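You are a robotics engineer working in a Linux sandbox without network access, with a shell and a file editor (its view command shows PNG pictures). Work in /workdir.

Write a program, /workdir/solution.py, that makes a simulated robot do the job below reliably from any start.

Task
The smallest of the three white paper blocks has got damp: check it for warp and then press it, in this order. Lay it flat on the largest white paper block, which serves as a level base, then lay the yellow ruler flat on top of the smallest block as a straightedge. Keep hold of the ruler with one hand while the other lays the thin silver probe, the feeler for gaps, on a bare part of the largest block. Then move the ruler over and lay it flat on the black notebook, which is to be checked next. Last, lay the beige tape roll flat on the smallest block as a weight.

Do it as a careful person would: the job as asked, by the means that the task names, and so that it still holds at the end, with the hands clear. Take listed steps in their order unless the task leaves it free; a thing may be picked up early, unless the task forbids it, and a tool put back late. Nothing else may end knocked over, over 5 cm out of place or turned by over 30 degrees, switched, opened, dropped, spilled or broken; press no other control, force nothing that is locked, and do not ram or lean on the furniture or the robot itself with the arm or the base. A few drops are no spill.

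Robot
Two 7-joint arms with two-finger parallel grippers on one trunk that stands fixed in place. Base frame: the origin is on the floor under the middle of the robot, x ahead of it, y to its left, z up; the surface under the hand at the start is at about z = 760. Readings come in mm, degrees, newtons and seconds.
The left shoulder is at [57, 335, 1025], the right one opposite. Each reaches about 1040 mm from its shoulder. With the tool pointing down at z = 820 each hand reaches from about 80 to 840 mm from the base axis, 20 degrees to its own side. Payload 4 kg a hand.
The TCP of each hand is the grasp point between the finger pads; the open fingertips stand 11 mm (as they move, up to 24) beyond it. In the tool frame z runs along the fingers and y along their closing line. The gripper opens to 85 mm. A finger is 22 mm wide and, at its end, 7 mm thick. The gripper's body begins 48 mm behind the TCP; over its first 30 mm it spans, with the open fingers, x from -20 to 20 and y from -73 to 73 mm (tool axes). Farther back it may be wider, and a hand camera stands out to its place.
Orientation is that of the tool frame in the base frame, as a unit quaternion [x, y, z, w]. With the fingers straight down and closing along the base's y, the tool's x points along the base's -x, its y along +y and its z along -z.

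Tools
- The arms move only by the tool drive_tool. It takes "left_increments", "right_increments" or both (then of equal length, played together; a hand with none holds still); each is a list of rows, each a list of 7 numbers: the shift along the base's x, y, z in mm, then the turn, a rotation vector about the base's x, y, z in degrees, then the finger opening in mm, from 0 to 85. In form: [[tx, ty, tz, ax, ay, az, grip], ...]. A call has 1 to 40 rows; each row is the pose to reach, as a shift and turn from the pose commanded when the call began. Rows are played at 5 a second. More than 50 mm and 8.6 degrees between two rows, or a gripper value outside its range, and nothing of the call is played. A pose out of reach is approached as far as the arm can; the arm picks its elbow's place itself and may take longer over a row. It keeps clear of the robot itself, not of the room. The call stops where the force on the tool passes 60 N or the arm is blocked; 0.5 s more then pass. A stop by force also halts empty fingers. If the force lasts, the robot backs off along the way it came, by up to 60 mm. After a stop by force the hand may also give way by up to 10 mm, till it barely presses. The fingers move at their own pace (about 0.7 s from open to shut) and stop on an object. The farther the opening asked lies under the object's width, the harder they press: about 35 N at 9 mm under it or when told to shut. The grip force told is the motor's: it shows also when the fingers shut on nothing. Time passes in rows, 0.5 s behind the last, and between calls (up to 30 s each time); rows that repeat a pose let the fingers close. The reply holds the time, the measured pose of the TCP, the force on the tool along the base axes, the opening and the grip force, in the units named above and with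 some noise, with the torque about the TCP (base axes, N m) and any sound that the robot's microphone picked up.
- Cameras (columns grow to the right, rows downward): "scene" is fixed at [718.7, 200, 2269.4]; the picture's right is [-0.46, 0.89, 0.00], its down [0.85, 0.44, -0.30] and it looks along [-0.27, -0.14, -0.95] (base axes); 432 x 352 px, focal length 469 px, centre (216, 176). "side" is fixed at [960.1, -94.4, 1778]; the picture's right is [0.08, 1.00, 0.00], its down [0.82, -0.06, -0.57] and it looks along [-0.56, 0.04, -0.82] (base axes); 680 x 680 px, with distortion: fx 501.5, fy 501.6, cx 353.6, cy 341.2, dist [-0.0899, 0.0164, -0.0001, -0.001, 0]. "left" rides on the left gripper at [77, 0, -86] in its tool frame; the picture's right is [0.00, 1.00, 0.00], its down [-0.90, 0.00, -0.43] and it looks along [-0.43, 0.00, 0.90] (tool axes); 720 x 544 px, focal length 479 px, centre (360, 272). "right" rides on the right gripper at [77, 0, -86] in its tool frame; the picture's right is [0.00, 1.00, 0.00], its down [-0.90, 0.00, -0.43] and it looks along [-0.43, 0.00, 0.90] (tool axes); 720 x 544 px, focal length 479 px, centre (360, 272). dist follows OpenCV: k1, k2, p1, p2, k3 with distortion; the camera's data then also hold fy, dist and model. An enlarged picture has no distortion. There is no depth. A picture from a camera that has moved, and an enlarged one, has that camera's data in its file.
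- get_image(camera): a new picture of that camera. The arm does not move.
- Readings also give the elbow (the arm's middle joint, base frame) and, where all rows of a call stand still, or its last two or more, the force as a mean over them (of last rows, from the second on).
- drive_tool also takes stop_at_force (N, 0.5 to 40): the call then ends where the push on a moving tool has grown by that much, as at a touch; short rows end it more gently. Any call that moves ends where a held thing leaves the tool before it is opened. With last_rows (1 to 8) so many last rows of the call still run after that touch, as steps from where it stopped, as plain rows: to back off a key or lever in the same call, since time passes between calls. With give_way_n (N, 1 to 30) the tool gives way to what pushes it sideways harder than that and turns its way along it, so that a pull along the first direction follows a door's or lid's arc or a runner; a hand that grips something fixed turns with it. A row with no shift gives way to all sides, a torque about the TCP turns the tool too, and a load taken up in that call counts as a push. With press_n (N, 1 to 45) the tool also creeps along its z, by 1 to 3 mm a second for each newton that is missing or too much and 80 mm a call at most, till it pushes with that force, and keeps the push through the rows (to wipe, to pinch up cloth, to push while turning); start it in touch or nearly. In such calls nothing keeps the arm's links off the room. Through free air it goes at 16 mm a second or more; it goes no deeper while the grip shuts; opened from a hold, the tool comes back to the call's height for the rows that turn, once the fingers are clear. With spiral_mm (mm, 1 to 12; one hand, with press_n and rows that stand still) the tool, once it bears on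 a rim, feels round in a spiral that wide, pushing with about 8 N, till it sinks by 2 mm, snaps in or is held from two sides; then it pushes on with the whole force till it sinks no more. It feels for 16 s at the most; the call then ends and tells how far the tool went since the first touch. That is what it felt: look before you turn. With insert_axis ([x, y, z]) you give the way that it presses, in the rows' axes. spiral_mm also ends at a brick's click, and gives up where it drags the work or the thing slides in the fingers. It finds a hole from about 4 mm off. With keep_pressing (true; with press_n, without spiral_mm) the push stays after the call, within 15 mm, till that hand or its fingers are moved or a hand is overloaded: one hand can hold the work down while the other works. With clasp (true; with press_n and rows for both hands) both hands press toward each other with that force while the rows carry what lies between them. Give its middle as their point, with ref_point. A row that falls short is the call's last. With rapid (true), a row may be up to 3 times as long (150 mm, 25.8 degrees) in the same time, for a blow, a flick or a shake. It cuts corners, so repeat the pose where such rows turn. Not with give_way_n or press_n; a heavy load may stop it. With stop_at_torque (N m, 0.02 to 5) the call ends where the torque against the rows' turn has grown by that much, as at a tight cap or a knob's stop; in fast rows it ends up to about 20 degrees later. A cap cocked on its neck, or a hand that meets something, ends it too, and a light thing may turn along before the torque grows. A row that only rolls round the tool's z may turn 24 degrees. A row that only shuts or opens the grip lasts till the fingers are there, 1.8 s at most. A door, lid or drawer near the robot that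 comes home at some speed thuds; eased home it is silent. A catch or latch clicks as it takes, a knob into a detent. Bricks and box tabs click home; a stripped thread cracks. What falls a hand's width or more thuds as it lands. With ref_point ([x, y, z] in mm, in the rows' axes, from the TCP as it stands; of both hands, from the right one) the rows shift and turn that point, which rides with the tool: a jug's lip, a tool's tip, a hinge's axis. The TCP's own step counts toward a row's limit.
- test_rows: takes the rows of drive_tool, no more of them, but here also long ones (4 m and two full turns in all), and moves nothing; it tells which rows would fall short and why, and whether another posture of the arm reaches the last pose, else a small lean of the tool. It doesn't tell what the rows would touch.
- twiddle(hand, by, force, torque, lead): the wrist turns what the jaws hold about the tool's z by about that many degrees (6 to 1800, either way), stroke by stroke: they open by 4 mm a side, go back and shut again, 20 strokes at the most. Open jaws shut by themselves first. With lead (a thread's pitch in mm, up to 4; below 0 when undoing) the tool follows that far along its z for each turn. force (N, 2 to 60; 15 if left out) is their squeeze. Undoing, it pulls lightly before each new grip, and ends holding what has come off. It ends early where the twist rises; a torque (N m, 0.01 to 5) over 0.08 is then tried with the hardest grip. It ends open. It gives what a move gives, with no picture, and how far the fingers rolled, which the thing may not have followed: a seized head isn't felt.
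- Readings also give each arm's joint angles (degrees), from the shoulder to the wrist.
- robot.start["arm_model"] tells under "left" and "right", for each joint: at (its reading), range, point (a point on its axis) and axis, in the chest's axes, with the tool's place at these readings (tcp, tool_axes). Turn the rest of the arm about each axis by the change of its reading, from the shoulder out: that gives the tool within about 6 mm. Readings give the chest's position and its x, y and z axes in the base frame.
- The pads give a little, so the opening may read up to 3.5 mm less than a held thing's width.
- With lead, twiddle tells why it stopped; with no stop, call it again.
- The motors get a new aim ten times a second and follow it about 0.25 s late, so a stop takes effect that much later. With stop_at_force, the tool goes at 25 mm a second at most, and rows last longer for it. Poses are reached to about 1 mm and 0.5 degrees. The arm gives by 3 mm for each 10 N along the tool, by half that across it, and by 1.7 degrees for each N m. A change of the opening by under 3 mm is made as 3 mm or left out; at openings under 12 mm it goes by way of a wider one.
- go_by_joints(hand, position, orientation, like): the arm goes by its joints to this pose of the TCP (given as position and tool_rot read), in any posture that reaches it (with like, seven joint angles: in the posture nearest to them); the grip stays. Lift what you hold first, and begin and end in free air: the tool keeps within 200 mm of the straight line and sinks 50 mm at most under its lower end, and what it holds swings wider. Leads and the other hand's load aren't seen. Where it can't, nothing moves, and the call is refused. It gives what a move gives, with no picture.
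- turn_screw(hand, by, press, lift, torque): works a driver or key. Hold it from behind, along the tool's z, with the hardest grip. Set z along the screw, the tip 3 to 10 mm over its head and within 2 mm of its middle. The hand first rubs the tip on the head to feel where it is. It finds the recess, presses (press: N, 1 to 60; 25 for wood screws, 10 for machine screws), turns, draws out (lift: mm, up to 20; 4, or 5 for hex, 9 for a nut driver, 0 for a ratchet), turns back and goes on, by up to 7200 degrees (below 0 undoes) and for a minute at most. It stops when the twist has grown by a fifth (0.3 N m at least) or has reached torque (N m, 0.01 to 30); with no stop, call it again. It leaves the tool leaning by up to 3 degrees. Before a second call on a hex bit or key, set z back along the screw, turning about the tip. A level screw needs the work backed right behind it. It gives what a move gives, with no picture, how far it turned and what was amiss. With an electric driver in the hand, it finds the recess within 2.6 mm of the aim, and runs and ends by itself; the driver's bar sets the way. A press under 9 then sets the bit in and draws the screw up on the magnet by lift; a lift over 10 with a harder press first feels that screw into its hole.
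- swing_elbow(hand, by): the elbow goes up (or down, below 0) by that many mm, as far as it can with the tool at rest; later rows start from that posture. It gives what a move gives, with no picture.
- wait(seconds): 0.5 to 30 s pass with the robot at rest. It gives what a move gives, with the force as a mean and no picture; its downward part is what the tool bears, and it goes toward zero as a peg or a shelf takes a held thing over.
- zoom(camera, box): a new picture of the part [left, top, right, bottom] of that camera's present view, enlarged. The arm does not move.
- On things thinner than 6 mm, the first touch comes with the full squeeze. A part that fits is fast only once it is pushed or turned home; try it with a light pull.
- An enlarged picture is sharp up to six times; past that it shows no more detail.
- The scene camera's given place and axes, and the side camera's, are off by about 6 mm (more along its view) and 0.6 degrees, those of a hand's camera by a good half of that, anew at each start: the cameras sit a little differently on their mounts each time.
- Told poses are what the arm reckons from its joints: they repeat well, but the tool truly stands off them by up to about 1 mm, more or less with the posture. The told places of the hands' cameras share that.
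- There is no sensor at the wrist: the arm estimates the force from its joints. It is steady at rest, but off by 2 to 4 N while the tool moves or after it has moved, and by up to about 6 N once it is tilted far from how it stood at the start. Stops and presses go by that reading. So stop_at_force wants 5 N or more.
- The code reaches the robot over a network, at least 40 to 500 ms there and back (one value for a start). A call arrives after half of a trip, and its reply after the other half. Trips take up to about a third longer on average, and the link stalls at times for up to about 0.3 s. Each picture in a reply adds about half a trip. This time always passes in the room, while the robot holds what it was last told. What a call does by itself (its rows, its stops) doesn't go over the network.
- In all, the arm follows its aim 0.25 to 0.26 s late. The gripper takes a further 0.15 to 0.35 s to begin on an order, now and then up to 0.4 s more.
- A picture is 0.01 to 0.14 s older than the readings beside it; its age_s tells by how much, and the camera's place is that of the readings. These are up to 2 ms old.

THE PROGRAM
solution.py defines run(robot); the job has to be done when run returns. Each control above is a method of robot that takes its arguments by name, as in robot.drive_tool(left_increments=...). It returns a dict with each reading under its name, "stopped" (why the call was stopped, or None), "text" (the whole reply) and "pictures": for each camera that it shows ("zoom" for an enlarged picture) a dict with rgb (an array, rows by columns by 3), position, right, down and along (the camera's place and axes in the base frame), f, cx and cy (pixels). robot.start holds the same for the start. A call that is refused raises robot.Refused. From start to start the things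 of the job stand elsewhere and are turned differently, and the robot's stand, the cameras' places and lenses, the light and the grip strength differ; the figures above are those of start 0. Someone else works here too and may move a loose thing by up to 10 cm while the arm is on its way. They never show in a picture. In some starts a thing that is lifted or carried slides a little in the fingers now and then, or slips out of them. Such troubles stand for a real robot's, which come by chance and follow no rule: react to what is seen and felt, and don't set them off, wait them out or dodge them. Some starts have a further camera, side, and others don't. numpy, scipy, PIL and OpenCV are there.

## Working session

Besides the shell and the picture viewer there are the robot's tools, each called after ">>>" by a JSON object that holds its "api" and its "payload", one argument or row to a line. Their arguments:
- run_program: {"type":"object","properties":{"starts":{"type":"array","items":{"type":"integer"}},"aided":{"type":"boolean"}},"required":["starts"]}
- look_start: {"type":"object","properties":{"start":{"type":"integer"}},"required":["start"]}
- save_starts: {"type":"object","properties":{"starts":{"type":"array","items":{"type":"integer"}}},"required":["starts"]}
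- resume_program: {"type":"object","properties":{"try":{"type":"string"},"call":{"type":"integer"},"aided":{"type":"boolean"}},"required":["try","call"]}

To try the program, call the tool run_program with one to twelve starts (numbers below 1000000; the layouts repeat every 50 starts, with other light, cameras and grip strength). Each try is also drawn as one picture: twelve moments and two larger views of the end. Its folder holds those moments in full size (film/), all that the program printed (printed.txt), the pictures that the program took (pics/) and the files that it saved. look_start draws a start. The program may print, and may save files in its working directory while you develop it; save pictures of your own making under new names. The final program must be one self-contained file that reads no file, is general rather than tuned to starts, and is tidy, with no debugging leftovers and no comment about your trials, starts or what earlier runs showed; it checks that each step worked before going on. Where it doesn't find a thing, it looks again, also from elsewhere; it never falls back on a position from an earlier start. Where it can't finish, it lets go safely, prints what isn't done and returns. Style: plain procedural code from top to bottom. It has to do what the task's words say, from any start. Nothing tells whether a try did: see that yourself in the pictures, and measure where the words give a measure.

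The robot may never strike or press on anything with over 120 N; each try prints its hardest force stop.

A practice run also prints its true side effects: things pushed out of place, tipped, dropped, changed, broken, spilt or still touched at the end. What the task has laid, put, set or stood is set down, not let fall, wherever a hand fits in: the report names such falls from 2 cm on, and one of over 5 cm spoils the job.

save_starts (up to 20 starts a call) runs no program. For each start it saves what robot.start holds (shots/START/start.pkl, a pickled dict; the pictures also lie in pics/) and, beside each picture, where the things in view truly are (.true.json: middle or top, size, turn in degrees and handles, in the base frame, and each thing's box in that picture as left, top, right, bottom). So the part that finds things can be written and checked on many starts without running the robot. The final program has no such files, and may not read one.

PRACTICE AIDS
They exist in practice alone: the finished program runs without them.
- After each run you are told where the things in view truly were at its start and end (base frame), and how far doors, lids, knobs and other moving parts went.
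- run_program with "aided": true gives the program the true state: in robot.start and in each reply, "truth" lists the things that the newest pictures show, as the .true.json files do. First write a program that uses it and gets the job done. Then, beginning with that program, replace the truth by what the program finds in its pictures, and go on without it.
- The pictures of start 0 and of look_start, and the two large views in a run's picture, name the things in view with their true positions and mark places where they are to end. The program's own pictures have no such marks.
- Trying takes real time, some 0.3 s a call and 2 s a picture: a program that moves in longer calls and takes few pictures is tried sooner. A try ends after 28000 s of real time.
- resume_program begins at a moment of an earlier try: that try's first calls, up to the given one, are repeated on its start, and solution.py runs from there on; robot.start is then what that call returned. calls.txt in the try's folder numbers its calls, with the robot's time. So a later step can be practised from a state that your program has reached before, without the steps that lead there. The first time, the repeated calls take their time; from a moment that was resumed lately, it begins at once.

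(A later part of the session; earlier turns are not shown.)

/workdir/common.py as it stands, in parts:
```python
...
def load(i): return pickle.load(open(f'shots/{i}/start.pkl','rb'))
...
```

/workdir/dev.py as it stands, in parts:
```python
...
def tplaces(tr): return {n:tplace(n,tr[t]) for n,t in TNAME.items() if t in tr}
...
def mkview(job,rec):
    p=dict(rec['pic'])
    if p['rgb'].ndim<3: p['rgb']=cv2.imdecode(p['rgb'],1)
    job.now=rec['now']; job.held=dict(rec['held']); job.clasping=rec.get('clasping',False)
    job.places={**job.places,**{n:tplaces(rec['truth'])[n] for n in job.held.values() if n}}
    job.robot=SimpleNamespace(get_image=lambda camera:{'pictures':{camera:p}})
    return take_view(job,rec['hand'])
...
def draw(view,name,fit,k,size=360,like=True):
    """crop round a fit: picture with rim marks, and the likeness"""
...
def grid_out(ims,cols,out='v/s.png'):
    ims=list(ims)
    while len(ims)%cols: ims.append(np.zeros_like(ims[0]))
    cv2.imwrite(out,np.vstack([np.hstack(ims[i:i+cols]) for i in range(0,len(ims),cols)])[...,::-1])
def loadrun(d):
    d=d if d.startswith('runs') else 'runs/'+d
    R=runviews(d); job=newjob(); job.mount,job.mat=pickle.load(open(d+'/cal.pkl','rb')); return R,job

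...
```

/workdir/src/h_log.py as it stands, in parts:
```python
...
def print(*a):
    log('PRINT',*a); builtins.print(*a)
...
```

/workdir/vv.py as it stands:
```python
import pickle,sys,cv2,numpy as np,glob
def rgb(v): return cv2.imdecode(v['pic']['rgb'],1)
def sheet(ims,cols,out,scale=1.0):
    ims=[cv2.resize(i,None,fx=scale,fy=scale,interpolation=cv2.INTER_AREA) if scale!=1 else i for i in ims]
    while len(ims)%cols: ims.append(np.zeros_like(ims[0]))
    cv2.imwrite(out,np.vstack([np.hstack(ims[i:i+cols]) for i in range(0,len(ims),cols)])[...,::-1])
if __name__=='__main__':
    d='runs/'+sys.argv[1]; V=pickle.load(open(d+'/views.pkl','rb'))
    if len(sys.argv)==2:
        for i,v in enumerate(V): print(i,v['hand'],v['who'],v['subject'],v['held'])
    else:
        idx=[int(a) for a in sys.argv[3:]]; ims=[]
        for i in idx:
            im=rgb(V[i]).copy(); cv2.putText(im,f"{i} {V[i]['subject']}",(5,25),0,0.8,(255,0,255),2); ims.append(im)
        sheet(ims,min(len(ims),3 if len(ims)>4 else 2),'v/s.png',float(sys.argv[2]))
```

```bash
cd /workdir && cat runs/011_start56/log.txt | cut -c1-220 | head -150
```

```text
survey
    1 t2.4 survey |l [379.8, 149.8, 1129.7] y-10 F[1.0, 0.8, -0.6] g85.3 j157 |r [380.8, -150.6, 1129.4] y10 F[0.4, 0.0, -0.7] g85.3 j142 
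    view 0 left survey None
    view 1 right survey None
    4 t7.1 survey |l [479.9, 189.6, 1130.5] y90 F[0.5, 0.7, 0.1] g85.3 j70 |r [478.8, -189.9, 1131.2] y-90 F[1.5, -0.2, 0.0] g85.3 j59 
    view 2 left survey None
    view 3 right survey None
    7 t10.3 survey |l [379.7, 520.9, 1130.0] y25 F[1.7, -0.6, -0.1] g85.3 j176 |r [380.0, -520.5, 1129.5] y-25 F[2.4, -0.4, 0.5] g85.3 j158 
    view 4 left survey None
    view 5 right survey None
calibrate
   mounts [-0.  -3.7  2.4  0.2  0.1 -0.4] [-0.1  0.3  5.5  0.   0.1 -0. ] cpu 3.4
   recognise large block True [439.6, -4.4, 87.5, 760.0] ERR [-0.4, 0.6, -0.5, 0.0] cpu 2.1 seen 1.00 agree 0.98 worst 0.94 pin 1 at [440.0, -4.0, 88.0, 760.0]
   recognise small block True [431.5, -253.9, 60.4, 760.0] ERR [-0.5, 1.1, 0.4, 0.0] cpu 1.1 seen 1.00 agree 1.00 worst 1.00 pin 1 at [431.0, -254.0, 60.0, 760.0]
   recognise notebook True [458.9, 408.5, 93.4, 760.0] ERR [1.9, -0.5, 0.4, 0.0] cpu 1.9 seen 1.00 agree 0.97 worst 0.95 pin 1 at [459.0, 408.0, 93.0, 760.0]
   recognise ruler True [559.5, 299.9, 90.0, 760.0] ERR [-0.5, -0.1, -0.0, 0.4] cpu 2.1 seen 1.00 agree 0.98 worst 0.96 pin 1 at [559.0, 300.0, 90.0, 760.0]
   recognise probe True [604.7, -255.5, 280.9, 760.0] ERR [-0.1, -0.1, -0.1, -0.4] cpu 5.1 seen 1.00 agree 0.96 worst 0.93 pin 0 at [605.0, -256.0, 281.0, 760.0]
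   recognise tape True [434.5, -475.1, 0.0, 760.0] ERR [-0.5, 0.9, 0.0, 0.4] cpu 0.7 seen 1.00 agree 0.97 worst 0.94 pin 1 at [434.0, -475.0, 0.0, 760.0]
   grip small block mid [0. 0.] turn 0.0 open None free 24.0
try_clasp
    10 t32.6 try_clasp |l [478.9, -172.4, 851.4] y-29 F[-0.6, 0.2, 0.7] g0.0 j147 |r [385.4, -333.3, 850.1] y-30 F[1.6, 0.1, 0.2] g0.0 j124 
    view 6 left still_there small block
    view 7 right still_there small block
   confirm small block True [431.9, -254.3, 60.4, 760.0] ERR [-0.1, 0.7, 0.4, 0.0] cpu 0.1 seen 1.00 agree 1.00 worst 1.00 pin 1 at [432.0, -254.0, 60.0, 760.0]
    13 t35.1 try_clasp |l [476.4, -175.4, 811.6] y-30 F[1.0, 0.0, 0.4] g0.0 j147 |r [386.7, -334.7, 813.0] y-30 F[2.8, 0.4, 0.0] g0.0 j120 
    14 t37.5 try_clasp |l [478.0, -174.3, 786.5] y-30 F[-0.2, 0.0, 1.5] g0.0 j147 |r [386.4, -334.6, 785.9] y-30 F[3.3, 0.7, 0.2] g0.0 j116 
    view 8 left still_there small block
    view 9 right still_there small block
   confirm small block True [432.2, -253.8, 61.1, 760.0] ERR [0.2, 1.2, 1.1, 0.0] cpu 0.1 seen 0.39 agree 1.00 worst 1.00 pin 1 at [432.0, -254.0, 61.0, 760.0]
    17 t41.5 clasp_move |l [479.0, -180.8, 787.1] y-29 F[9.8, 19.0, 3.9] g0.0 j145 |r [390.1, -324.3, 786.5] y-30 F[-8.7, -20.7, 4.1] g0.0 j112 
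        >> postcard block [435.0, -253.0, 765.0] 59.0 tilt 0
    18 t44.1 clasp_move |l [479.0, -179.2, 815.3] y-29 F[10.4, 21.1, 0.2] g0.0 j146 |r [390.4, -324.6, 816.6] y-30 F[-7.4, -20.7, 0.4] g0.0 j116 
        >> postcard block [435.0, -252.0, 794.0] 59.0 tilt 1
  -> try_clasp True
    19 t50.9 clasp_move |l [455.0, 115.0, 816.5] y-2 F[1.8, 21.8, -0.1] g0.0 j132 |r [440.5, -52.2, 815.3] y-4 F[-0.2, -21.5, -2.1] g0.0 j108 
        >> postcard block [448.0, 32.0, 793.0] 86.0 tilt 0
    20 t52.2 clasp_move |l [449.1, 121.9, 816.6] y-2 F[2.3, 21.4, 0.5] g0.0 j133 |r [435.3, -45.3, 814.7] y-4 F[-0.2, -22.5, -1.9] g0.0 j107 
        >> postcard block [442.0, 38.0, 793.0] 86.0 tilt 0
    view 10 left still_there large block
    view 11 right still_there large block
   confirm large block True [439.6, -4.5, 87.7, 760.0] ERR [-0.4, 0.5, -0.3, 0.0] cpu 0.1 seen 0.09 agree 1.00 worst 1.00 pin 0 at [440.0, -5.0, 88.0, 760.0]
    23 t55.0 clasp_move |l [448.9, 121.8, 798.1] y-2 F[2.1, 23.3, 1.3] g0.0 j132 |r [435.8, -45.2, 796.7] y-4 F[-0.5, -20.9, 2.6] g0.0 j106 
        >> postcard block [442.0, 38.0, 775.0] 86.0 tilt 0
    24 t56.7 unclasp |l [449.4, 125.0, 801.4] y-3 F[1.1, -0.4, 5.3] g9.4 j134 |r [434.4, -48.1, 798.9] y-3 F[2.5, -0.9, 0.2] g0.0 j107 stopped in row 6 (left hand): the force on the tool passed its limit at 60 N (the rea
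    25 t58.3 unclasp |l [448.4, 124.4, 847.1] y-3 F[1.0, 0.9, -0.6] g0.0 j135 |r [434.6, -48.3, 848.3] y-3 F[1.8, 0.7, -0.4] g0.0 j110 
    26 t59.1 lay_small_block |l [448.3, 124.4, 848.0] y-3 F[1.4, 0.9, 0.5] g0.0 j136 |r [434.7, -48.0, 848.1] y-3 F[2.5, 1.0, -0.3] g0.0 j111 
    27 t61.7 park |l [440.7, 460.3, 979.9] y45 F[1.2, 2.0, 0.8] g0.0 j136 
locate right large block small block
    28 t63.5 locate |r [409.6, -3.7, 1053.8] y33 F[1.6, 2.1, -0.8] g85.0 j141 
    view 12 right locate large block
   confirm large block True [439.5, -4.0, 87.6, 760.0] ERR [-0.5, 1.0, -0.4, 0.0] cpu 0.0 seen 0.90 agree 1.00 worst 0.99 pin 1 at [440.0, -4.0, 88.0, 760.0]
   confirm small block True [441.2, 38.9, 86.0, 770.0] ERR [-0.8, 0.9, 0.0, 0.0] cpu 0.0 seen 0.80 agree 1.00 worst 1.00 pin 1 at [441.0, 39.0, 86.0, 770.0]
    30 t64.5 park |l [439.2, 460.0, 979.7] y45 F[1.2, 1.2, 1.1] g0.0 j136 
pick_up right probe
   grip probe mid [0. 0.] turn 0.0 open 18.5 free 13.8
try_pinch right probe
    31 t68.4 try_pinch |r [604.8, -255.7, 848.8] y-79 F[1.9, 0.4, -0.6] g18.7 j72 
    view 13 right still_there probe
   confirm probe True [604.1, -255.1, 281.5, 760.0] ERR [-0.7, 0.3, 0.5, -0.4] cpu 0.1 seen 0.54 agree 1.00 worst 0.99 pin 0 at [604.0, -255.0, 281.0, 760.0]
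    33 t69.6 try_pinch |r [603.6, -255.1, 819.7] y-78 F[2.0, 0.6, 0.4] g18.7 j72 
    34 t73.2 touch_down |r [604.0, -255.0, 784.1] y-78 F[1.6, -0.1, 1.2] g18.7 j70 stopped in row 14 (right hand): touch
    view 14 right still_there probe
   confirm probe True [604.6, -255.4, 282.0, 760.0] ERR [-0.2, -0.0, 1.0, -0.4] cpu 0.1 seen 0.21 agree 1.00 worst 1.00 pin 0 at [605.0, -255.0, 282.0, 760.0]
    36 t74.2 shut_on |r [604.1, -255.0, 784.1] y-78 F[1.4, -0.3, 2.2] g18.7 j70 
    37 t75.8 set_grip |r [604.0, -254.9, 784.1] y-78 F[0.4, -0.3, 3.2] g6.1 j71 
    38 t77.4 try_pinch |r [604.2, -255.0, 818.6] y-78 F[1.1, 0.3, -0.4] g6.1 j72 
        >> stirring probe [609.0, -277.0, 798.0] -78.0 tilt 1
  -> try_pinch True
    39 t80.4 park |r [499.9, -399.4, 820.1] y-78 F[1.0, -0.5, -1.1] g6.1 j84 
        >> stirring probe [504.0, -421.0, 800.0] -78.0 tilt 1
pick_up left ruler
   grip ruler mid [-12.   0.] turn 0.0 open 46.0 free 7.0
try_pinch left ruler
    40 t82.5 try_pinch |l [559.6, 287.6, 846.2] y90 F[-0.6, -0.1, -0.5] g46.4 j68 
    view 15 left still_there ruler
   confirm ruler True [559.6, 299.9, 90.0, 760.0] ERR [-0.4, -0.1, 0.0, 0.4] cpu 0.0 seen 0.71 agree 1.00 worst 1.00 pin 0 at [560.0, 300.0, 90.0, 760.0]
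    42 t83.7 try_pinch |l [559.8, 288.3, 817.9] y90 F[0.9, 1.2, 1.6] g46.4 j67 
    43 t87.4 touch_down |l [559.8, 288.1, 781.4] y90 F[-0.3, 1.4, 1.3] g46.4 j65 stopped in row 15 (left hand): touch
    view 16 left still_there ruler
   confirm ruler True [559.7, 299.9, 90.0, 760.0] ERR [-0.3, -0.1, 0.0, 0.4] cpu 0.0 seen 0.21 agree 1.00 worst 1.00 pin 0 at [560.0, 300.0, 90.0, 760.0]
    45 t88.5 shut_on |l [559.8, 288.1, 781.5] y90 F[-0.2, 1.4, 0.5] g46.4 j65 
    46 t90.0 set_grip |l [560.1, 288.3, 783.2] y90 F[-0.1, -1.3, 3.3] g33.8 j65 
    47 t91.6 try_pinch |l [559.4, 288.5, 818.1] y90 F[0.7, -0.1, 0.7] g33.8 j67 
        >> ruler [560.0, 300.0, 797.0] -90.0 tilt 0
  -> try_pinch True
lay_on left small block
    48 t95.0 lay_on |l [430.0, 45.6, 818.4] y-3 F[1.6, 1.5, -1.4] g33.8 j109 
        >> ruler [442.0, 45.0, 797.0] 177.0 tilt 0
    view 17 left still_there small block
   confirm small block True [441.1, 39.1, 86.0, 770.0] ERR [-0.9, 1.1, -0.0, 0.0] cpu 0.0 seen 0.31 agree 1.00 worst 1.00 pin 1 at [441.0, 39.0, 86.0, 770.0]
    50 t96.1 lay_on |l [430.0, 45.0, 819.9] y-3 F[1.1, 1.1, -0.7] g33.8 j109 
    51 t98.2 touch_down |l [429.9, 45.5, 803.2] y-3 F[-0.4, 0.6, 1.9] g33.8 j108 stopped in row 8 (left hand): touch
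        >> ruler [442.0, 45.0, 781.0] 178.0 tilt 0
    view 18 left still_there small block
   confirm small block True [441.3, 38.9, 86.0, 770.0] ERR [-0.7, 0.9, -0.0, 0.0] cpu 0.0 seen 0.29 agree 1.00 worst 1.00 pin 1 at [441.0, 39.0, 86.0, 770.0]
  -> lay_on True
    53 t99.3 hold_ruler_on_block |l [429.9, 45.4, 803.2] y-3 F[-0.7, 0.9, 3.8] g33.8 j108 
lay_on right large block
    54 t102.6 lay_on |r [412.1, -105.0, 819.7] y-3 F[1.9, 1.5, 0.1] g6.1 j108 
        >> stirring probe [435.0, -103.0, 799.0] -3.0 tilt 9
    view 19 right still_there large block
   confirm large block True [440.4, -3.8, 87.5, 760.0] ERR [0.4, 1.2, -0.5, 0.0] cpu 0.0 seen 0.18 agree 1.00 worst 1.00 pin 1 at [440.0, -4.0, 88.0, 760.0]
    56 t103.7 lay_on |r [413.8, -104.9, 819.9] y-3 F[1.4, 1.1, 0.2] g6.1 j108 
        >> stirring probe [437.0, -103.0, 800.0] -3.0 tilt 9
    57 t106.4 touch_down |r [414.1, -105.4, 794.9] y-2 F[1.6, 0.5, 0.0] g6.1 j105 stopped in row 11 (right hand): touch
        >> stirring probe [437.0, -103.0, 775.0] -3.0 tilt 9
    view 20 right still_there large block
   confirm large block True [440.6, -3.8, 87.5, 760.0] ERR [0.6, 1.2, -0.5, 0.0] cpu 0.0 seen 0.15 agree 1.00 worst 1.00 pin 1 at [441.0, -4.0, 88.0, 760.0]
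  -> lay_on True
    59 t108.0 set_grip |r [414.2, -105.2, 795.8] y-3 F[0.9, 1.3, 1.4] g18.0 j105 
        >> stirring probe [437.0, -104.0, 773.0] -2.0 tilt 30
    60 t109.0 let_go |r [413.9, -105.0, 824.4] y-3 F[0.9, 0.0, -0.8] g18.0 j108 
    view 21 right still_there probe
   confirm probe True [417.2, -101.8, -2.3, 770.0] ERR [2.2, 1.5, -0.3, 0.6] cpu 0.1 seen 0.32 agree 0.96 worst 0.90 pin 0 at [417.0, -102.0, -2.0, 770.0]
    62 t110.7 park |r [427.0, -283.2, 846.0] y-2 F[2.1, 1.2, -1.5] g18.0 j127 
    63 t112.7 park |r [439.2, -459.8, 979.9] y-45 F[0.5, 0.4, 0.2] g18.0 j129 
move_onto left ruler notebook
lay_on left notebook
    64 t113.7 lay_on |l [429.7, 45.5, 818.7] y-3 F[1.2, 0.3, 1.1] g33.8 j109 
        >> ruler [442.0, 45.0, 797.0] 178.0 tilt 0
    65 t117.3 lay_on |l [459.6, 397.3, 818.7] y93 F[0.4, 0.0, -0.4] g33.8 j75 
        >> ruler [459.0, 409.0, 797.0] -86.0 tilt 0
    view 22 left still_there notebook
   confirm notebook True [459.3, 408.5, 93.2, 760.0] ERR [2.3, -0.5, 0.2, 0.0] cpu 0.0 seen 0.32 agree 1.00 worst 1.00 pin 0 at [459.0, 409.0, 93.0, 760.0]
    67 t118.4 lay_on |l [460.6, 395.9, 819.7] y93 F[0.2, 0.1, -0.4] g33.8 j75 
        >> ruler [460.0, 408.0, 798.0] -87.0 tilt 0
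    68 t121.0 touch_down |l [459.9, 396.7, 796.2] y93 F[-0.5, 0.6, 0.9] g33.8 j73 stopped in row 10 (left hand): touch
        >> ruler [460.0, 408.0, 774.0] -87.0 tilt 0
    view 23 left still_there notebook
   confirm notebook True [459.6, 408.5, 93.1, 760.0] ERR [2.6, -0.5, 0.1, 0.0] cpu 0.0 seen 0.15 agree 1.00 worst 1.00 pin 0 at [460.0, 409.0, 93.0, 760.0]
  -> lay_on True
    70 t122.9 set_grip |l [460.1, 396.8, 796.2] y93 F[-0.3, 0.8, 0.6] g46.1 j73 
    71 t124.7 let_go |l [460.1, 396.5, 866.7] y93 F[0.4, 0.0, -0.2] g46.1 j78 
locate left notebook ruler
    72 t127.7 locate |l [424.8, 395.0, 1053.5] y20 F[-1.7, 0.3, -0.7] g85.0 j156 
    view 24 left locate notebook
   confirm notebook True [457.9, 408.3, 93.3, 760.0] ERR [0.9, -0.7, 0.3, 0.0] cpu 0.1 seen 0.86 agree 0.98 worst 0.94 pin 1 at [458.0, 408.0, 93.0, 760.0]
   confirm ruler True [459.3, 407.9, 93.5, 772.5] ERR [-0.7, -0.1, 0.5, -0.1] cpu 0.0 seen 1.00 agree 1.00 worst 1.00 pin 1 at [459.0, 408.0, 93.0, 772.0]
    74 t129.4 park |l [439.2, 460.4, 979.6] y45 F[0.2, 0.2, 0.1] g85.0 j137 
locate right large block small block probe
    75 t133.1 locate |r [400.4, -41.8, 1055.3] y30 F[1.1, -0.3, 0.7] g85.3 j140 
    view 25 right locate large block
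   confirm large block True [439.6, -4.0, 87.6, 760.0] ERR [-0.4, 1.0, -0.4, 0.0] cpu 0.0 seen 0.88 agree 1.00 worst 1.00 pin 1 at [440.0, -4.0, 88.0, 760.0]
   confirm small block True [441.1, 39.0, 86.0, 770.0] ERR [-0.9, 1.0, -0.0, 0.0] cpu 0.0 seen 0.80 agree 1.00 worst 1.00 pin 1 at [441.0, 39.0, 86.0, 770.0]
   confirm probe True [415.4, -101.3, -2.5, 770.0] ERR [0.4, 1.9, -0.5, 0.6] cpu 0.1 seen 1.00 agree 0.92 worst 0.83 pin 0 at [415.0, -101.0, -3.0, 770.0]
move_onto right tape small block
pick_up right tape
   grip tape mid [-30.2 -36. ] turn 140.0 open 36.0 free 192.5
try_pinch right tape
    77 t137.3 try_pinch |r [404.1, -509.9, 846.9] y-40 F[2.2, -0.1, -0.2] g36.4 j130 
```

```bash
cd /workdir && grep -n "60 N" runs/011_start56/log.txt; ls runs/011_start56; cat runs/011_start56/printed.txt; sed -n 20,28p runs/011_start56/calls.txt | cut -c1-400; grep -l "passed its limit" runs/*/log.txt
```

```text
44:    24 t56.7 unclasp |l [449.4, 125.0, 801.4] y-3 F[1.1, -0.4, 5.3] g9.4 j134 |r [434.4, -48.1, 798.9] y-3 F[2.5, -0.9, 0.2] g0.0 j107 stopped in row 6 (left hand): the force on the tool passed its limit at 60 N (the readings are from after the stop)
cal.pkl
calls.pkl
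calls.txt
film
film.png
log.txt
pics
printed.txt
solution.py
views.pkl
Done.
20 52.2 s drive_tool
21 52.3 s get_image
22 52.5 s get_image
23 55.0 s drive_tool
24 56.7 s drive_tool
25 58.3 s drive_tool
26 59.1 s drive_tool
27 61.7 s drive_tool
28 63.5 s drive_tool
runs/011_start56/log.txt
```

```bash
cd /workdir && grep -v "^    view" runs/011_start51/log.txt | cut -c1-200 | sed -n 45,175p
```

```text
        >> postcard block [470.0, 35.0, 776.0] 167.0 tilt 2
    36 t74.3 unclasp |l [484.2, 102.3, 800.0] y-14 F[0.6, -0.9, 0.4] g0.0 j139 |r [454.0, -33.9, 800.5] y-15 F[-0.7, 2.1, -0.3] g0.0 j93 
        >> postcard block [468.0, 34.0, 775.0] 167.0 tilt 0
    37 t75.8 unclasp |l [484.4, 102.7, 848.8] y-14 F[0.4, -0.7, -0.4] g0.0 j141 |r [454.2, -33.5, 849.0] y-15 F[0.1, 1.3, 0.2] g0.0 j97 
    38 t76.7 lay_small_block |l [484.4, 102.6, 847.8] y-14 F[1.2, -0.8, -0.1] g0.0 j141 |r [454.5, -33.6, 847.3] y-15 F[0.3, 1.3, 0.4] g0.0 j97 
    39 t79.2 park |l [440.1, 460.6, 980.4] y45 F[0.2, -1.2, 0.0] g0.0 j132 
locate right large block small block
    40 t81.4 locate |r [433.0, -6.5, 1053.7] y31 F[1.1, 0.5, -0.2] g85.1 j141 
   confirm large block True [461.1, -12.8, 76.1, 760.0] ERR [0.1, -0.8, 0.1, 0.0] cpu 0.0 seen 0.90 agree 1.00 worst 1.00 pin 1 at [461.0, -13.0, 76.0, 760.0]
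   confirm small block True [468.2, 33.6, -12.8, 770.0] ERR [0.2, -0.4, 0.2, 0.0] cpu 0.0 seen 1.00 agree 1.00 worst 1.00 pin 1 at [468.0, 34.0, -13.0, 770.0]
    42 t82.4 park |l [440.1, 460.0, 980.2] y45 F[0.7, -0.7, 0.5] g0.0 j132 
pick_up right probe
   grip probe mid [0. 0.] turn 0.0 open 18.5 free 20.6
try_pinch right probe
    43 t87.3 try_pinch |r [573.9, -120.6, 849.6] y-87 F[-0.7, 0.2, -0.1] g18.5 j51 
   confirm probe True [573.7, -122.5, 92.9, 760.0] ERR [-0.5, -1.5, -0.1, -0.4] cpu 0.1 seen 0.68 agree 0.99 worst 0.97 pin 0 at [574.0, -122.0, 93.0, 760.0]
    45 t88.5 try_pinch |r [574.3, -122.2, 820.6] y-87 F[-0.2, 1.2, 0.6] g18.5 j50 
    46 t92.3 touch_down |r [573.8, -122.5, 783.9] y-87 F[-1.1, -0.9, 1.4] g18.0 j48 stopped in row 15 (right hand): touch
   confirm probe True [572.2, -122.5, 92.1, 760.0] ERR [-1.9, -1.6, -0.9, -0.4] cpu 0.1 seen 0.32 agree 1.00 worst 1.00 pin 0 at [572.0, -123.0, 92.0, 760.0]
    48 t93.4 shut_on |r [574.0, -122.5, 783.8] y-87 F[-1.1, -0.8, 2.5] g18.0 j48 
    49 t95.0 set_grip |r [574.2, -122.2, 783.8] y-87 F[0.9, -1.0, 2.7] g6.4 j48 
        >> stirring probe [573.0, -99.0, 764.0] 93.0 tilt 2
    50 t96.6 try_pinch |r [574.0, -122.3, 819.2] y-87 F[0.0, 0.4, -1.2] g6.4 j50 
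        >> stirring probe [573.0, -99.0, 799.0] 93.0 tilt 1
  -> try_pinch True
    51 t100.1 park |r [379.8, -399.5, 820.0] y-87 F[-0.7, 0.0, -0.3] g6.4 j73 
        >> stirring probe [379.0, -376.0, 800.0] 93.0 tilt 2
pick_up left ruler
   grip ruler mid [24.  -1.5] turn 0.0 open 42.0 free 7.2
try_pinch left ruler
    52 t102.2 try_pinch |l [562.2, 371.7, 846.9] y90 F[0.0, -0.1, -0.7] g41.6 j74 
   confirm ruler True [560.4, 348.1, 90.0, 760.0] ERR [0.4, -1.9, -0.0, 0.4] cpu 0.0 seen 0.57 agree 1.00 worst 1.00 pin 1 at [560.0, 348.0, 90.0, 760.0]
    54 t103.5 try_pinch |l [561.2, 372.0, 818.2] y90 F[0.2, 0.0, 0.6] g41.6 j72 
    55 t107.2 touch_down |l [561.4, 372.8, 782.4] y90 F[-0.5, -1.7, 1.6] g41.6 j72 stopped in row 15 (left hand): touch
   confirm ruler True [560.2, 348.1, 90.0, 760.0] ERR [0.2, -1.9, 0.0, 0.4] cpu 0.0 seen 0.20 agree 1.00 worst 1.00 pin 0 at [560.0, 348.0, 90.0, 760.0]
    57 t108.3 shut_on |l [561.5, 372.9, 782.4] y90 F[-0.4, -1.7, 1.3] g41.6 j72 
    58 t109.7 set_grip |l [561.8, 373.0, 783.3] y90 F[0.1, -0.8, 3.0] g34.1 j72 
    59 t111.3 try_pinch |l [561.4, 372.7, 818.0] y90 F[0.3, -0.2, -1.3] g34.1 j72 
        >> ruler [561.0, 350.0, 796.0] -90.0 tilt 0
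  -> try_pinch True
lay_on left small block
    60 t115.0 lay_on |l [493.0, 32.7, 818.0] y-14 F[0.2, -0.6, 0.2] g21.6 j124 stopped in row 15 (left hand): the held thing left the tool
        >> ruler [472.0, 44.0, 781.0] 167.0 tilt 0
PRINT The ruler is not in the left hand.
  -> lay_on False
    61 t115.9 park |r [379.7, -399.4, 819.8] y-87 F[-0.6, 0.0, 0.0] g6.4 j73 
pick_up left ruler
   grip ruler mid [0. 0.] turn 0.0 open 46.0 free 184.0
try_pinch left ruler
    62 t117.2 try_pinch |l [468.7, 38.6, 846.6] y-14 F[-0.4, 0.0, -0.4] g45.5 j123 
   confirm ruler True [469.6, 43.8, -13.0, 780.0] ERR [-2.4, -0.2, 0.0, 0.4] cpu 0.0 seen 0.51 agree 1.00 worst 1.00 pin 0 at [470.0, 44.0, -13.0, 780.0]
    64 t118.5 try_pinch |l [470.1, 44.3, 818.7] y-13 F[0.1, -1.0, -0.6] g45.5 j121 
    65 t120.8 touch_down |l [470.1, 44.1, 801.6] y-13 F[0.0, 0.6, 0.4] g45.5 j120 stopped in row 9 (left hand): touch
   confirm ruler True [469.6, 43.9, -13.0, 780.0] ERR [-2.4, -0.1, 0.0, 0.4] cpu 0.0 seen 0.21 agree 1.00 worst 1.00 pin 0 at [470.0, 44.0, -13.0, 780.0]
    67 t122.0 shut_on |l [470.2, 44.1, 801.7] y-13 F[-0.1, 0.6, -0.2] g45.5 j120 
    68 t123.4 set_grip |l [470.7, 43.8, 803.5] y-13 F[0.9, 0.9, 3.0] g34.1 j120 
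        >> postcard block [470.0, 28.0, 775.0] 171.0 tilt 0
    69 t124.4 try_pinch |l [469.6, 43.2, 817.9] y-13 F[0.4, 0.1, -0.6] g34.1 j122 
        >> ruler [471.0, 43.0, 796.0] 167.0 tilt 1
  -> try_pinch True
lay_on left small block
    70 t125.3 lay_on |l [471.4, 40.2, 819.0] y-14 F[0.5, -0.1, -0.2] g34.1 j122 
        >> ruler [473.0, 40.0, 797.0] 166.0 tilt 1
   confirm small block True [471.3, 28.0, -8.9, 770.0] ERR [1.3, -0.0, 0.1, 0.0] cpu 0.0 seen 0.35 agree 0.88 worst 0.67 pin 1 at [471.0, 28.0, -9.0, 770.0]
    72 t126.3 lay_on |l [473.1, 32.8, 819.2] y-14 F[0.8, 0.3, -0.5] g26.4 j122 
        >> ruler [475.0, 32.0, 781.0] 166.0 tilt 0
    73 t126.8 touch_down |l [473.1, 33.1, 819.2] y-14 F[0.8, 0.4, -0.3] g21.6 j122 stopped in row 1 (left hand): the held thing left the tool
PRINT The ruler is not in the left hand.
  -> lay_on False
    74 t127.6 park |r [379.6, -399.3, 819.7] y-87 F[-0.3, 0.1, 0.2] g6.4 j73 
pick_up left ruler
   grip ruler mid [0. 0.] turn 0.0 open 46.0 free 181.0
try_pinch left ruler
    75 t129.0 try_pinch |l [472.1, 33.7, 846.7] y-14 F[0.7, -0.5, -0.8] g45.5 j123 
   confirm ruler True [471.9, 32.4, -13.7, 780.0] ERR [-3.1, 0.4, 0.3, 0.4] cpu 0.0 seen 0.60 agree 1.00 worst 1.00 pin 0 at [472.0, 32.0, -14.0, 780.0]
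    77 t130.2 try_pinch |l [471.8, 31.9, 818.3] y-14 F[0.2, -0.1, 0.6] g45.5 j122 
    78 t132.6 touch_down |l [471.8, 32.0, 801.7] y-14 F[1.1, -0.2, 1.4] g45.5 j120 stopped in row 9 (left hand): touch
   confirm ruler True [471.9, 32.6, -13.6, 780.0] ERR [-3.1, 0.6, 0.4, 0.4] cpu 0.0 seen 0.21 agree 1.00 worst 1.00 pin 0 at [472.0, 33.0, -14.0, 780.0]
    80 t133.7 shut_on |l [471.9, 32.0, 801.7] y-14 F[1.1, -0.4, 0.9] g45.5 j120 
    81 t135.3 set_grip |l [472.5, 31.8, 803.4] y-14 F[0.3, 1.1, 3.4] g34.1 j121 
        >> postcard block [472.0, 24.0, 775.0] 174.0 tilt 0
    82 t136.4 try_pinch |l [471.7, 32.5, 817.6] y-14 F[-0.1, -0.2, -1.4] g34.1 j122 
        >> ruler [475.0, 32.0, 796.0] 167.0 tilt 1
  -> try_pinch True
lay_on left small block
    83 t137.2 lay_on |l [473.6, 33.4, 819.4] y-14 F[-0.5, -0.6, -1.8] g34.1 j123 
        >> ruler [477.0, 33.0, 798.0] 166.0 tilt 1
   confirm small block True [472.7, 23.1, -6.3, 770.0] ERR [0.7, 0.1, -0.3, 0.0] cpu 0.0 seen 0.33 agree 0.84 worst 0.55 pin 1 at [473.0, 23.0, -6.0, 770.0]
    85 t138.2 lay_on |l [476.1, 28.6, 818.6] y-14 F[-0.9, -0.5, -0.4] g34.1 j122 
        >> ruler [480.0, 28.0, 796.0] 166.0 tilt 1
    86 t140.4 touch_down |l [475.4, 27.7, 803.6] y-14 F[-0.1, -0.9, 1.1] g34.1 j121 stopped in row 8 (left hand): touch
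        >> ruler [479.0, 27.0, 782.0] 166.0 tilt 0
   confirm small block True [472.9, 23.1, -6.4, 770.0] ERR [0.9, 0.1, -0.4, 0.0] cpu 0.0 seen 0.33 agree 1.00 worst 1.00 pin 1 at [473.0, 23.0, -6.0, 770.0]
  -> lay_on True
    88 t141.9 set_grip |l [475.3, 28.8, 803.5] y-14 F[-0.1, -0.3, -0.8] g42.0 j122 
    89 t143.1 touch_down |l [475.3, 28.6, 802.2] y-14 F[0.1, -1.3, 0.6] g42.0 j122 stopped in row 3 (left hand): touch
    90 t144.0 shut_on |l [475.3, 28.7, 802.2] y-14 F[0.2, -1.3, 0.2] g42.0 j122 
    91 t145.4 set_grip |l [475.3, 28.0, 803.2] y-14 F[0.8, -1.4, 2.4] g34.1 j121 
        >> postcard block [474.0, 26.0, 775.0] 172.0 tilt 0
    92 t146.2 hold_ruler_on_block |l [475.3, 28.0, 803.2] y-14 F[-0.3, 0.2, 6.3] g34.1 j121 
lay_on right large block
    93 t149.5 lay_on |r [457.6, -116.6, 819.9] y-14 F[0.4, 1.8, 0.1] g6.4 j101 
        >> stirring probe [436.0, -107.0, 800.0] 166.0 tilt 11
   confirm large block True [461.2, -12.5, 76.0, 760.0] ERR [-0.8, -0.5, 0.0, 0.0] cpu 0.0 seen 0.09 agree 1.00 worst 1.00 pin 0 at [461.0, -13.0, 76.0, 760.0]
    95 t150.6 lay_on |r [457.8, -118.0, 818.9] y-14 F[0.8, 1.7, 0.2] g6.4 j101 
    96 t153.4 touch_down |r [457.9, -117.2, 794.8] y-14 F[-0.6, 0.5, 1.2] g5.9 j99 stopped in row 11 (right hand): touch
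        >> stirring probe [436.0, -108.0, 774.0] 166.0 tilt 11
   confirm large block True [461.3, -12.3, 76.1, 760.0] ERR [-0.7, -0.3, 0.1, 0.0] cpu 0.0 seen 0.08 agree 1.00 worst 1.00 pin 0 at [461.0, -12.0, 76.0, 760.0]
  -> lay_on True
    98 t155.0 set_grip |r [457.8, -116.9, 795.7] y-14 F[0.0, 1.1, 2.7] g18.0 j99 
        >> stirring probe [436.0, -109.0, 773.0] 166.0 tilt 30
    99 t156.1 let_go |r [457.7, -117.5, 824.4] y-14 F[-0.6, 0.5, -0.3] g18.0 j101 
   confirm probe True [458.1, -118.1, 163.5, 770.0] ERR [0.7, -3.8, -2.5, 0.6] cpu 0.1 seen 0.46 agree 0.97 worst 0.94 pin 0 at [458.0, -118.0, 163.0, 770.0]
    101 t157.8 park |r [448.3, -288.7, 845.3] y-14 F[1.6, 0.5, 0.3] g18.0 j118 
    102 t159.4 park |r [440.7, -460.3, 979.6] y-45 F[0.2, 0.4, -0.1] g18.0 j128 
move_onto left ruler notebook
lay_on left notebook
    103 t160.4 lay_on |l [475.5, 28.5, 818.8] y-14 F[0.9, -0.2, -0.9] g34.1 j123 
        >> ruler [479.0, 28.0, 797.0] 165.0 tilt 0
    104 t161.9 lay_on |l [465.0, 129.8, 818.8] y16 F[0.5, -0.5, -0.7] g22.0 j102 stopped in row 5 (left hand): the held thing left the tool
        >> ruler [474.0, 87.0, 779.0] -175.0 tilt 16
PRINT The ruler is not in the left hand.
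  -> lay_on False
locate left notebook ruler
    105 t164.0 locate |l [413.1, 269.1, 1054.1] y0 F[-0.5, -0.7, -0.4] g85.1 j148 
   confirm notebook True [436.6, 409.2, 98.5, 760.0] ERR [-2.4, -1.8, -0.5, 0.0] cpu 0.0 seen 1.00 agree 0.99 worst 0.97 pin 1 at [437.0, 409.0, 98.0, 760.0]
   confirm ruler False [464.3, 129.5, 16.0, 770.0] ERR [-9.7, 42.5, 11.0, -7.6] cpu 0.0 seen 0.95 agree 0.00 worst 0.00 pin 0 at [464.0, 130.0, 16.0, 770.0]
find left ruler
    107 t165.5 find |l [414.6, 143.8, 1103.7] y-17 F[0.5, -0.4, -0.6] g85.1 j145 
   recognise ruler False [464.3, 129.5, 16.0, 770.0] ERR [-9.7, 42.5, 11.0, -7.6] cpu 0.7 seen 1.00 agree 0.94 worst 0.00 pin 1 at [474.0, 86.0, 5.0, 780.0]
    109 t169.4 find |l [441.3, 82.6, 1104.0] y63 F[-0.1, -0.2, 1.0] g85.1 j69 
```

```bash
cd /workdir && python3 vv.py 011_start56 0.8 0 10 11 12; ls runs/011_start56/film
```

```text
00_0s.png
01_33s.png
02_44s.png
03_57s.png
04_70s.png
05_82s.png
06_88s.png
07_103s.png
08_117s.png
09_133s.png
10_152s.png
11_166s.png
```

View /workdir/v/s.png

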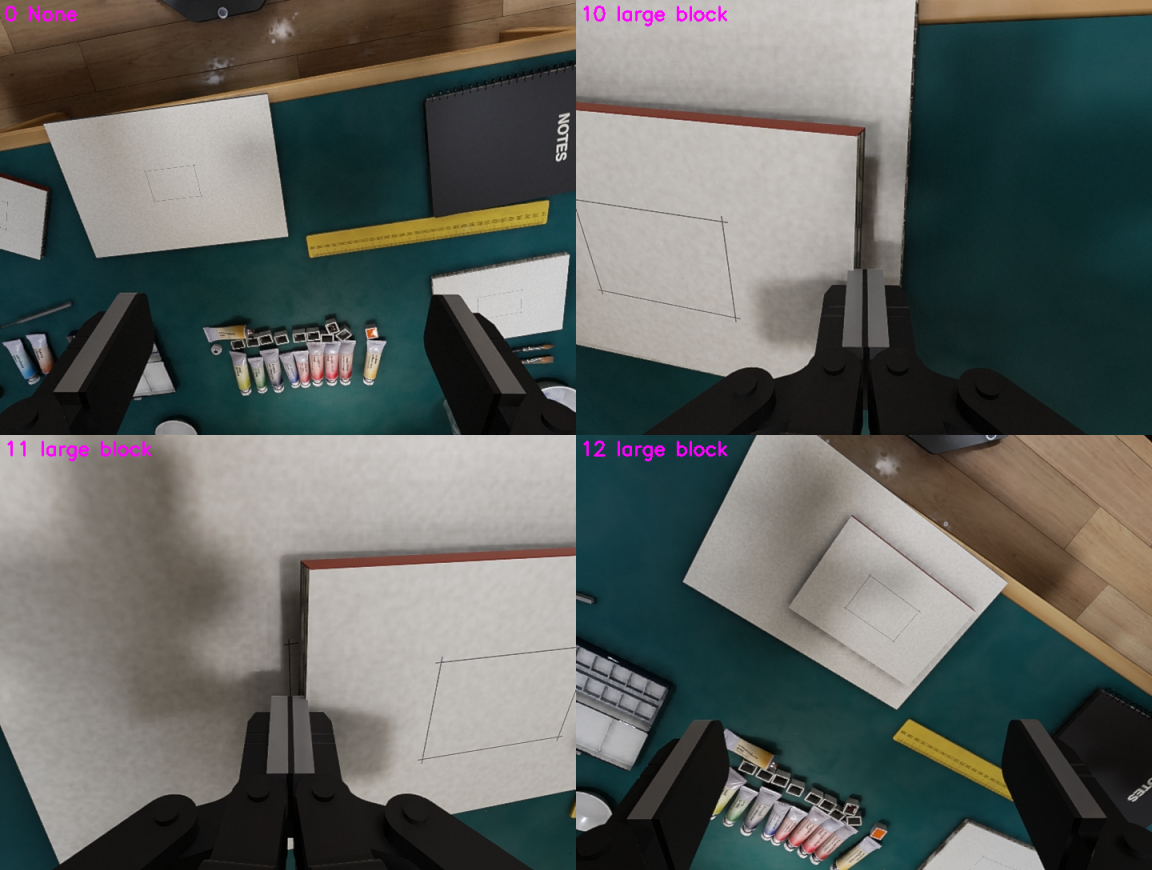

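```bash
cd /workdir && cat > t_one.py <<'EOF'
import sys,pickle
from dev import *
# t_one.py rundir [callidx...]: list failed calls or draw them
d='runs/'+sys.argv[1]; R,job=loadrun(d); C=pickle.load(open(d+'/calls.pkl','rb'))
if len(sys.argv)==2:
    for i,c in enumerate(C):
        if not c['ok']: print(i,c['fn'],c['name'],c['views'],c['args'],c['kw'])
else:
    ims=[]
    for i in map(int,sys.argv[2:]):
        c=C[i]; job.places={k:v.copy() for k,v in c['before'].items()}; V=[mkview(job,R[k]) for k in c['views']]; job.places={k:v.copy() for k,v in c['before'].items()}
        ok=(confirm if c['fn']=='confirm' else recognise)(job,c['name'],V,*c['args'],**c['kw']); f=max(FITS,key=lambda fit: fit.agree ** 2 * min(fit.seen, 0.8))
        print(i,ok,np.round(f.place,1),np.round(tplaces(c['truth'])[c['name']],1),f.seen,f.agree,f.worst)
        ims+=[draw(v,c['name'],f,k,size=380) for k,v in enumerate(V)][:4]
    grid_out(ims,2)
EOF
python3 t_one.py 011_start54; python3 t_one.py 011_start57; python3 t_one.py 011_start54 6; cp v/s.png v/a.png;  python3 t_one.py 011_start57 6; python3 -c "
import cv2,numpy as np
cv2.imwrite('v/s.png',np.vstack([cv2.imread('v/a.png'),cv2.imread('v/s.png')]))"
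```

```text
7 confirm small block [8, 9] () {}
11 confirm small block [13, 14] () {}
14 confirm small block [16, 17] () {}
18 confirm small block [21, 22] () {}
22 confirm small block [26, 27] () {}
6 confirm small block [6, 7] () {}
9 confirm small block [9, 10] () {}
12 confirm small block [12, 13] () {}
15 confirm small block [15, 16] () {}
18 confirm small block [18, 19] () {}
6 True [ 508.2 -186.4   13.7  760. ] [ 508. -185. -166.  760.] 0.8367346938775511 0.8439096042897937 0.5835958877802706
6 False [ 405.8 -249.2   77.1  760. ] [ 405. -248. -104.  760.] 1.0 0.7929691139087649 0.6826315243639884
```

View /workdir/v/s.png

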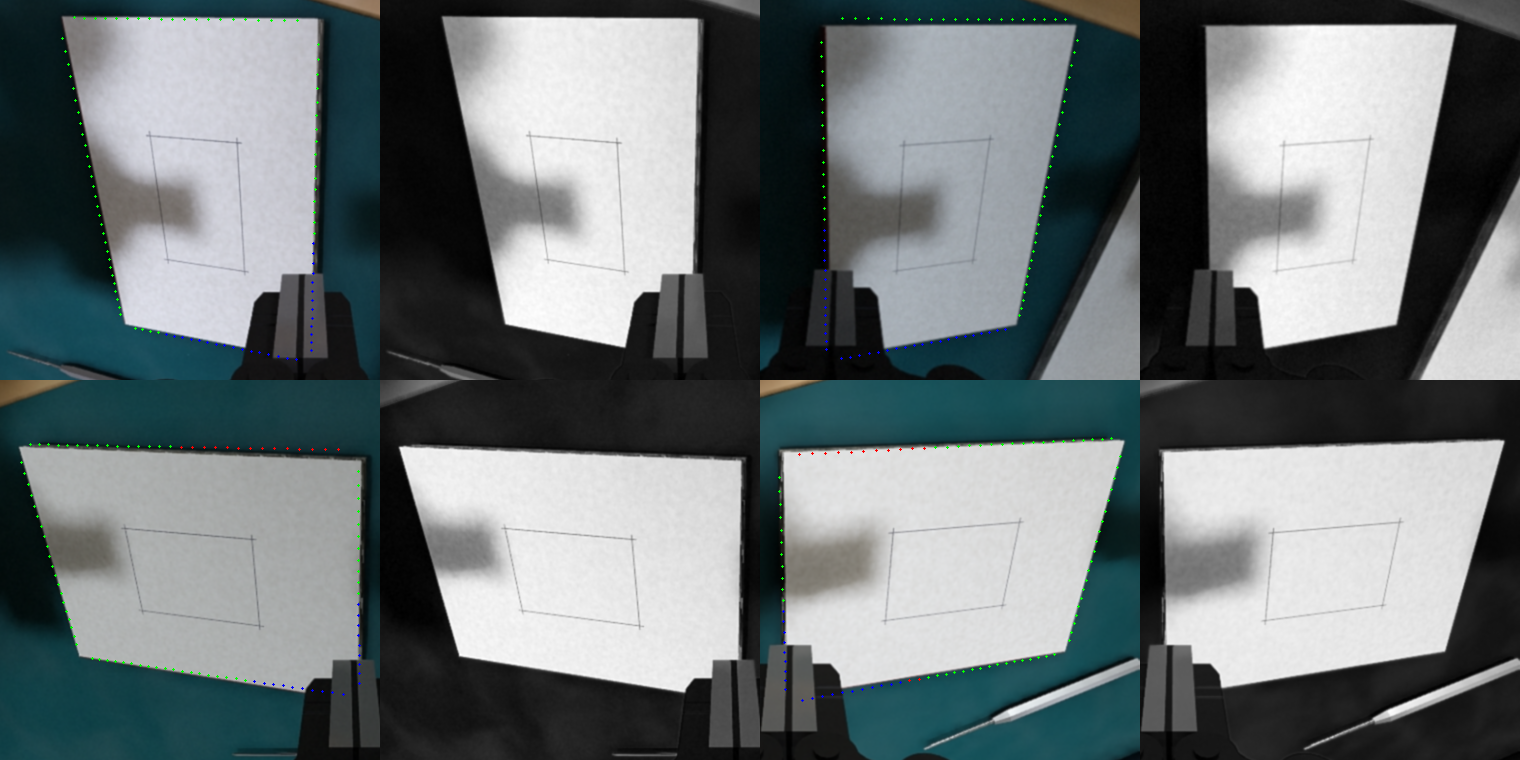

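```bash
cd /workdir && cat t_conf.py && time python3 t_conf.py 'runs/011_*' | tail -40
```

```text
import sys
from dev import *
from multiprocessing import Pool
from collections import defaultdict
cv2.setNumThreads(1)
def err(n,p,t):
    e=p-t; e[2]=0 if n=='tape' else wrap(e[2],360 if n=='probe' else 180); return np.round(e[:3],1)
def cases(d):
    R,job=loadrun(d)
    for c in pickle.load(open(d+'/calls.pkl','rb')):
        if c['fn']!='confirm': continue
        n=c['name']; r=R[c['views'][-1]]; T=tplaces(r['truth'])
        if n not in T or np.linalg.norm((c['before'][n]-T[n])[:2])>8: continue
        job.places={k:x.copy() for k,x in T.items()}
        V=[mkview(job,R[i]) for i in c['views']]
        for k in job.places:
            if k not in job.held.values(): job.places[k][3]=support_under(job,k,job.places[k])
        z=V[0].origin[2]-job.places[n][3]
        yield (n,r['who'][-2] if r['who'][-1]=='still_there' else 'locate','lo' if z<(122 if n!='tape' else 135) else 'hi' ,str(r['held'][r['hand']] or r['held']['right'] if 'carry' in r['who'][-2] else r['held'][r['hand']]),int(job.places[n][3])),job,V,n,c
def one(d):
    rng=np.random.default_rng(0); out=[]
    for key,job,V,n,c in cases(d):
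        t=job.places[n].copy()
        job.places[n]=t+[*rng.normal(0,1.5,2),rng.normal(0,0.6),0]; ok=confirm(job,n,V,least_seen=0.45*bool(c['kw'])); f=job.fits[0]; neg=[]
        for a in np.arange(0,360,45):
            job.places[n]=t+[*(rng.uniform(30,90)*heading(t[2]+a+rng.normal(0,4))),rng.normal(0,1.5),0]; ok2=confirm(job,n,V,least_seen=0.45*bool(c['kw'])); neg.append((ok2,job.fits[0].agree,job.fits[0].seen))
        job.places[n]=t
        out.append((key,d[5:],c['views'],ok,f.seen,f.agree,err(n,f.place,t),neg))
    return out
if __name__=='__main__':
    with Pool(2) as p: O=sum(p.map(one,sorted(glob.glob('runs/'+sys.argv[1]))),[])
    K=defaultdict(list)
    for o in O: K[o[0]].append(o)
    for k in sorted(K):
        L=K[k]; neg=sum((o[7] for o in L),[]); E=np.abs([o[6] for o in L])
        print(' '.join(map(str,k)).ljust(52),f"pass {sum(o[3] for o in L)}/{len(L)} seen>={min(o[4] for o in L):.2f} agree",np.round(sorted(o[5] for o in L)[:3],2),f"err {E[:,:2].max():.1f} {E[:,2].max():.1f} | false {sum(x[0] for x in neg)}/{len(neg)} a90 {np.percentile([x[1] for x in neg],90):.2f}",[(o[1][-7:],o[2][0]) for o in L if not o[3]][:4] or '')
real	0m0.382s
user	0m0.500s
sys	0m0.061s
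```

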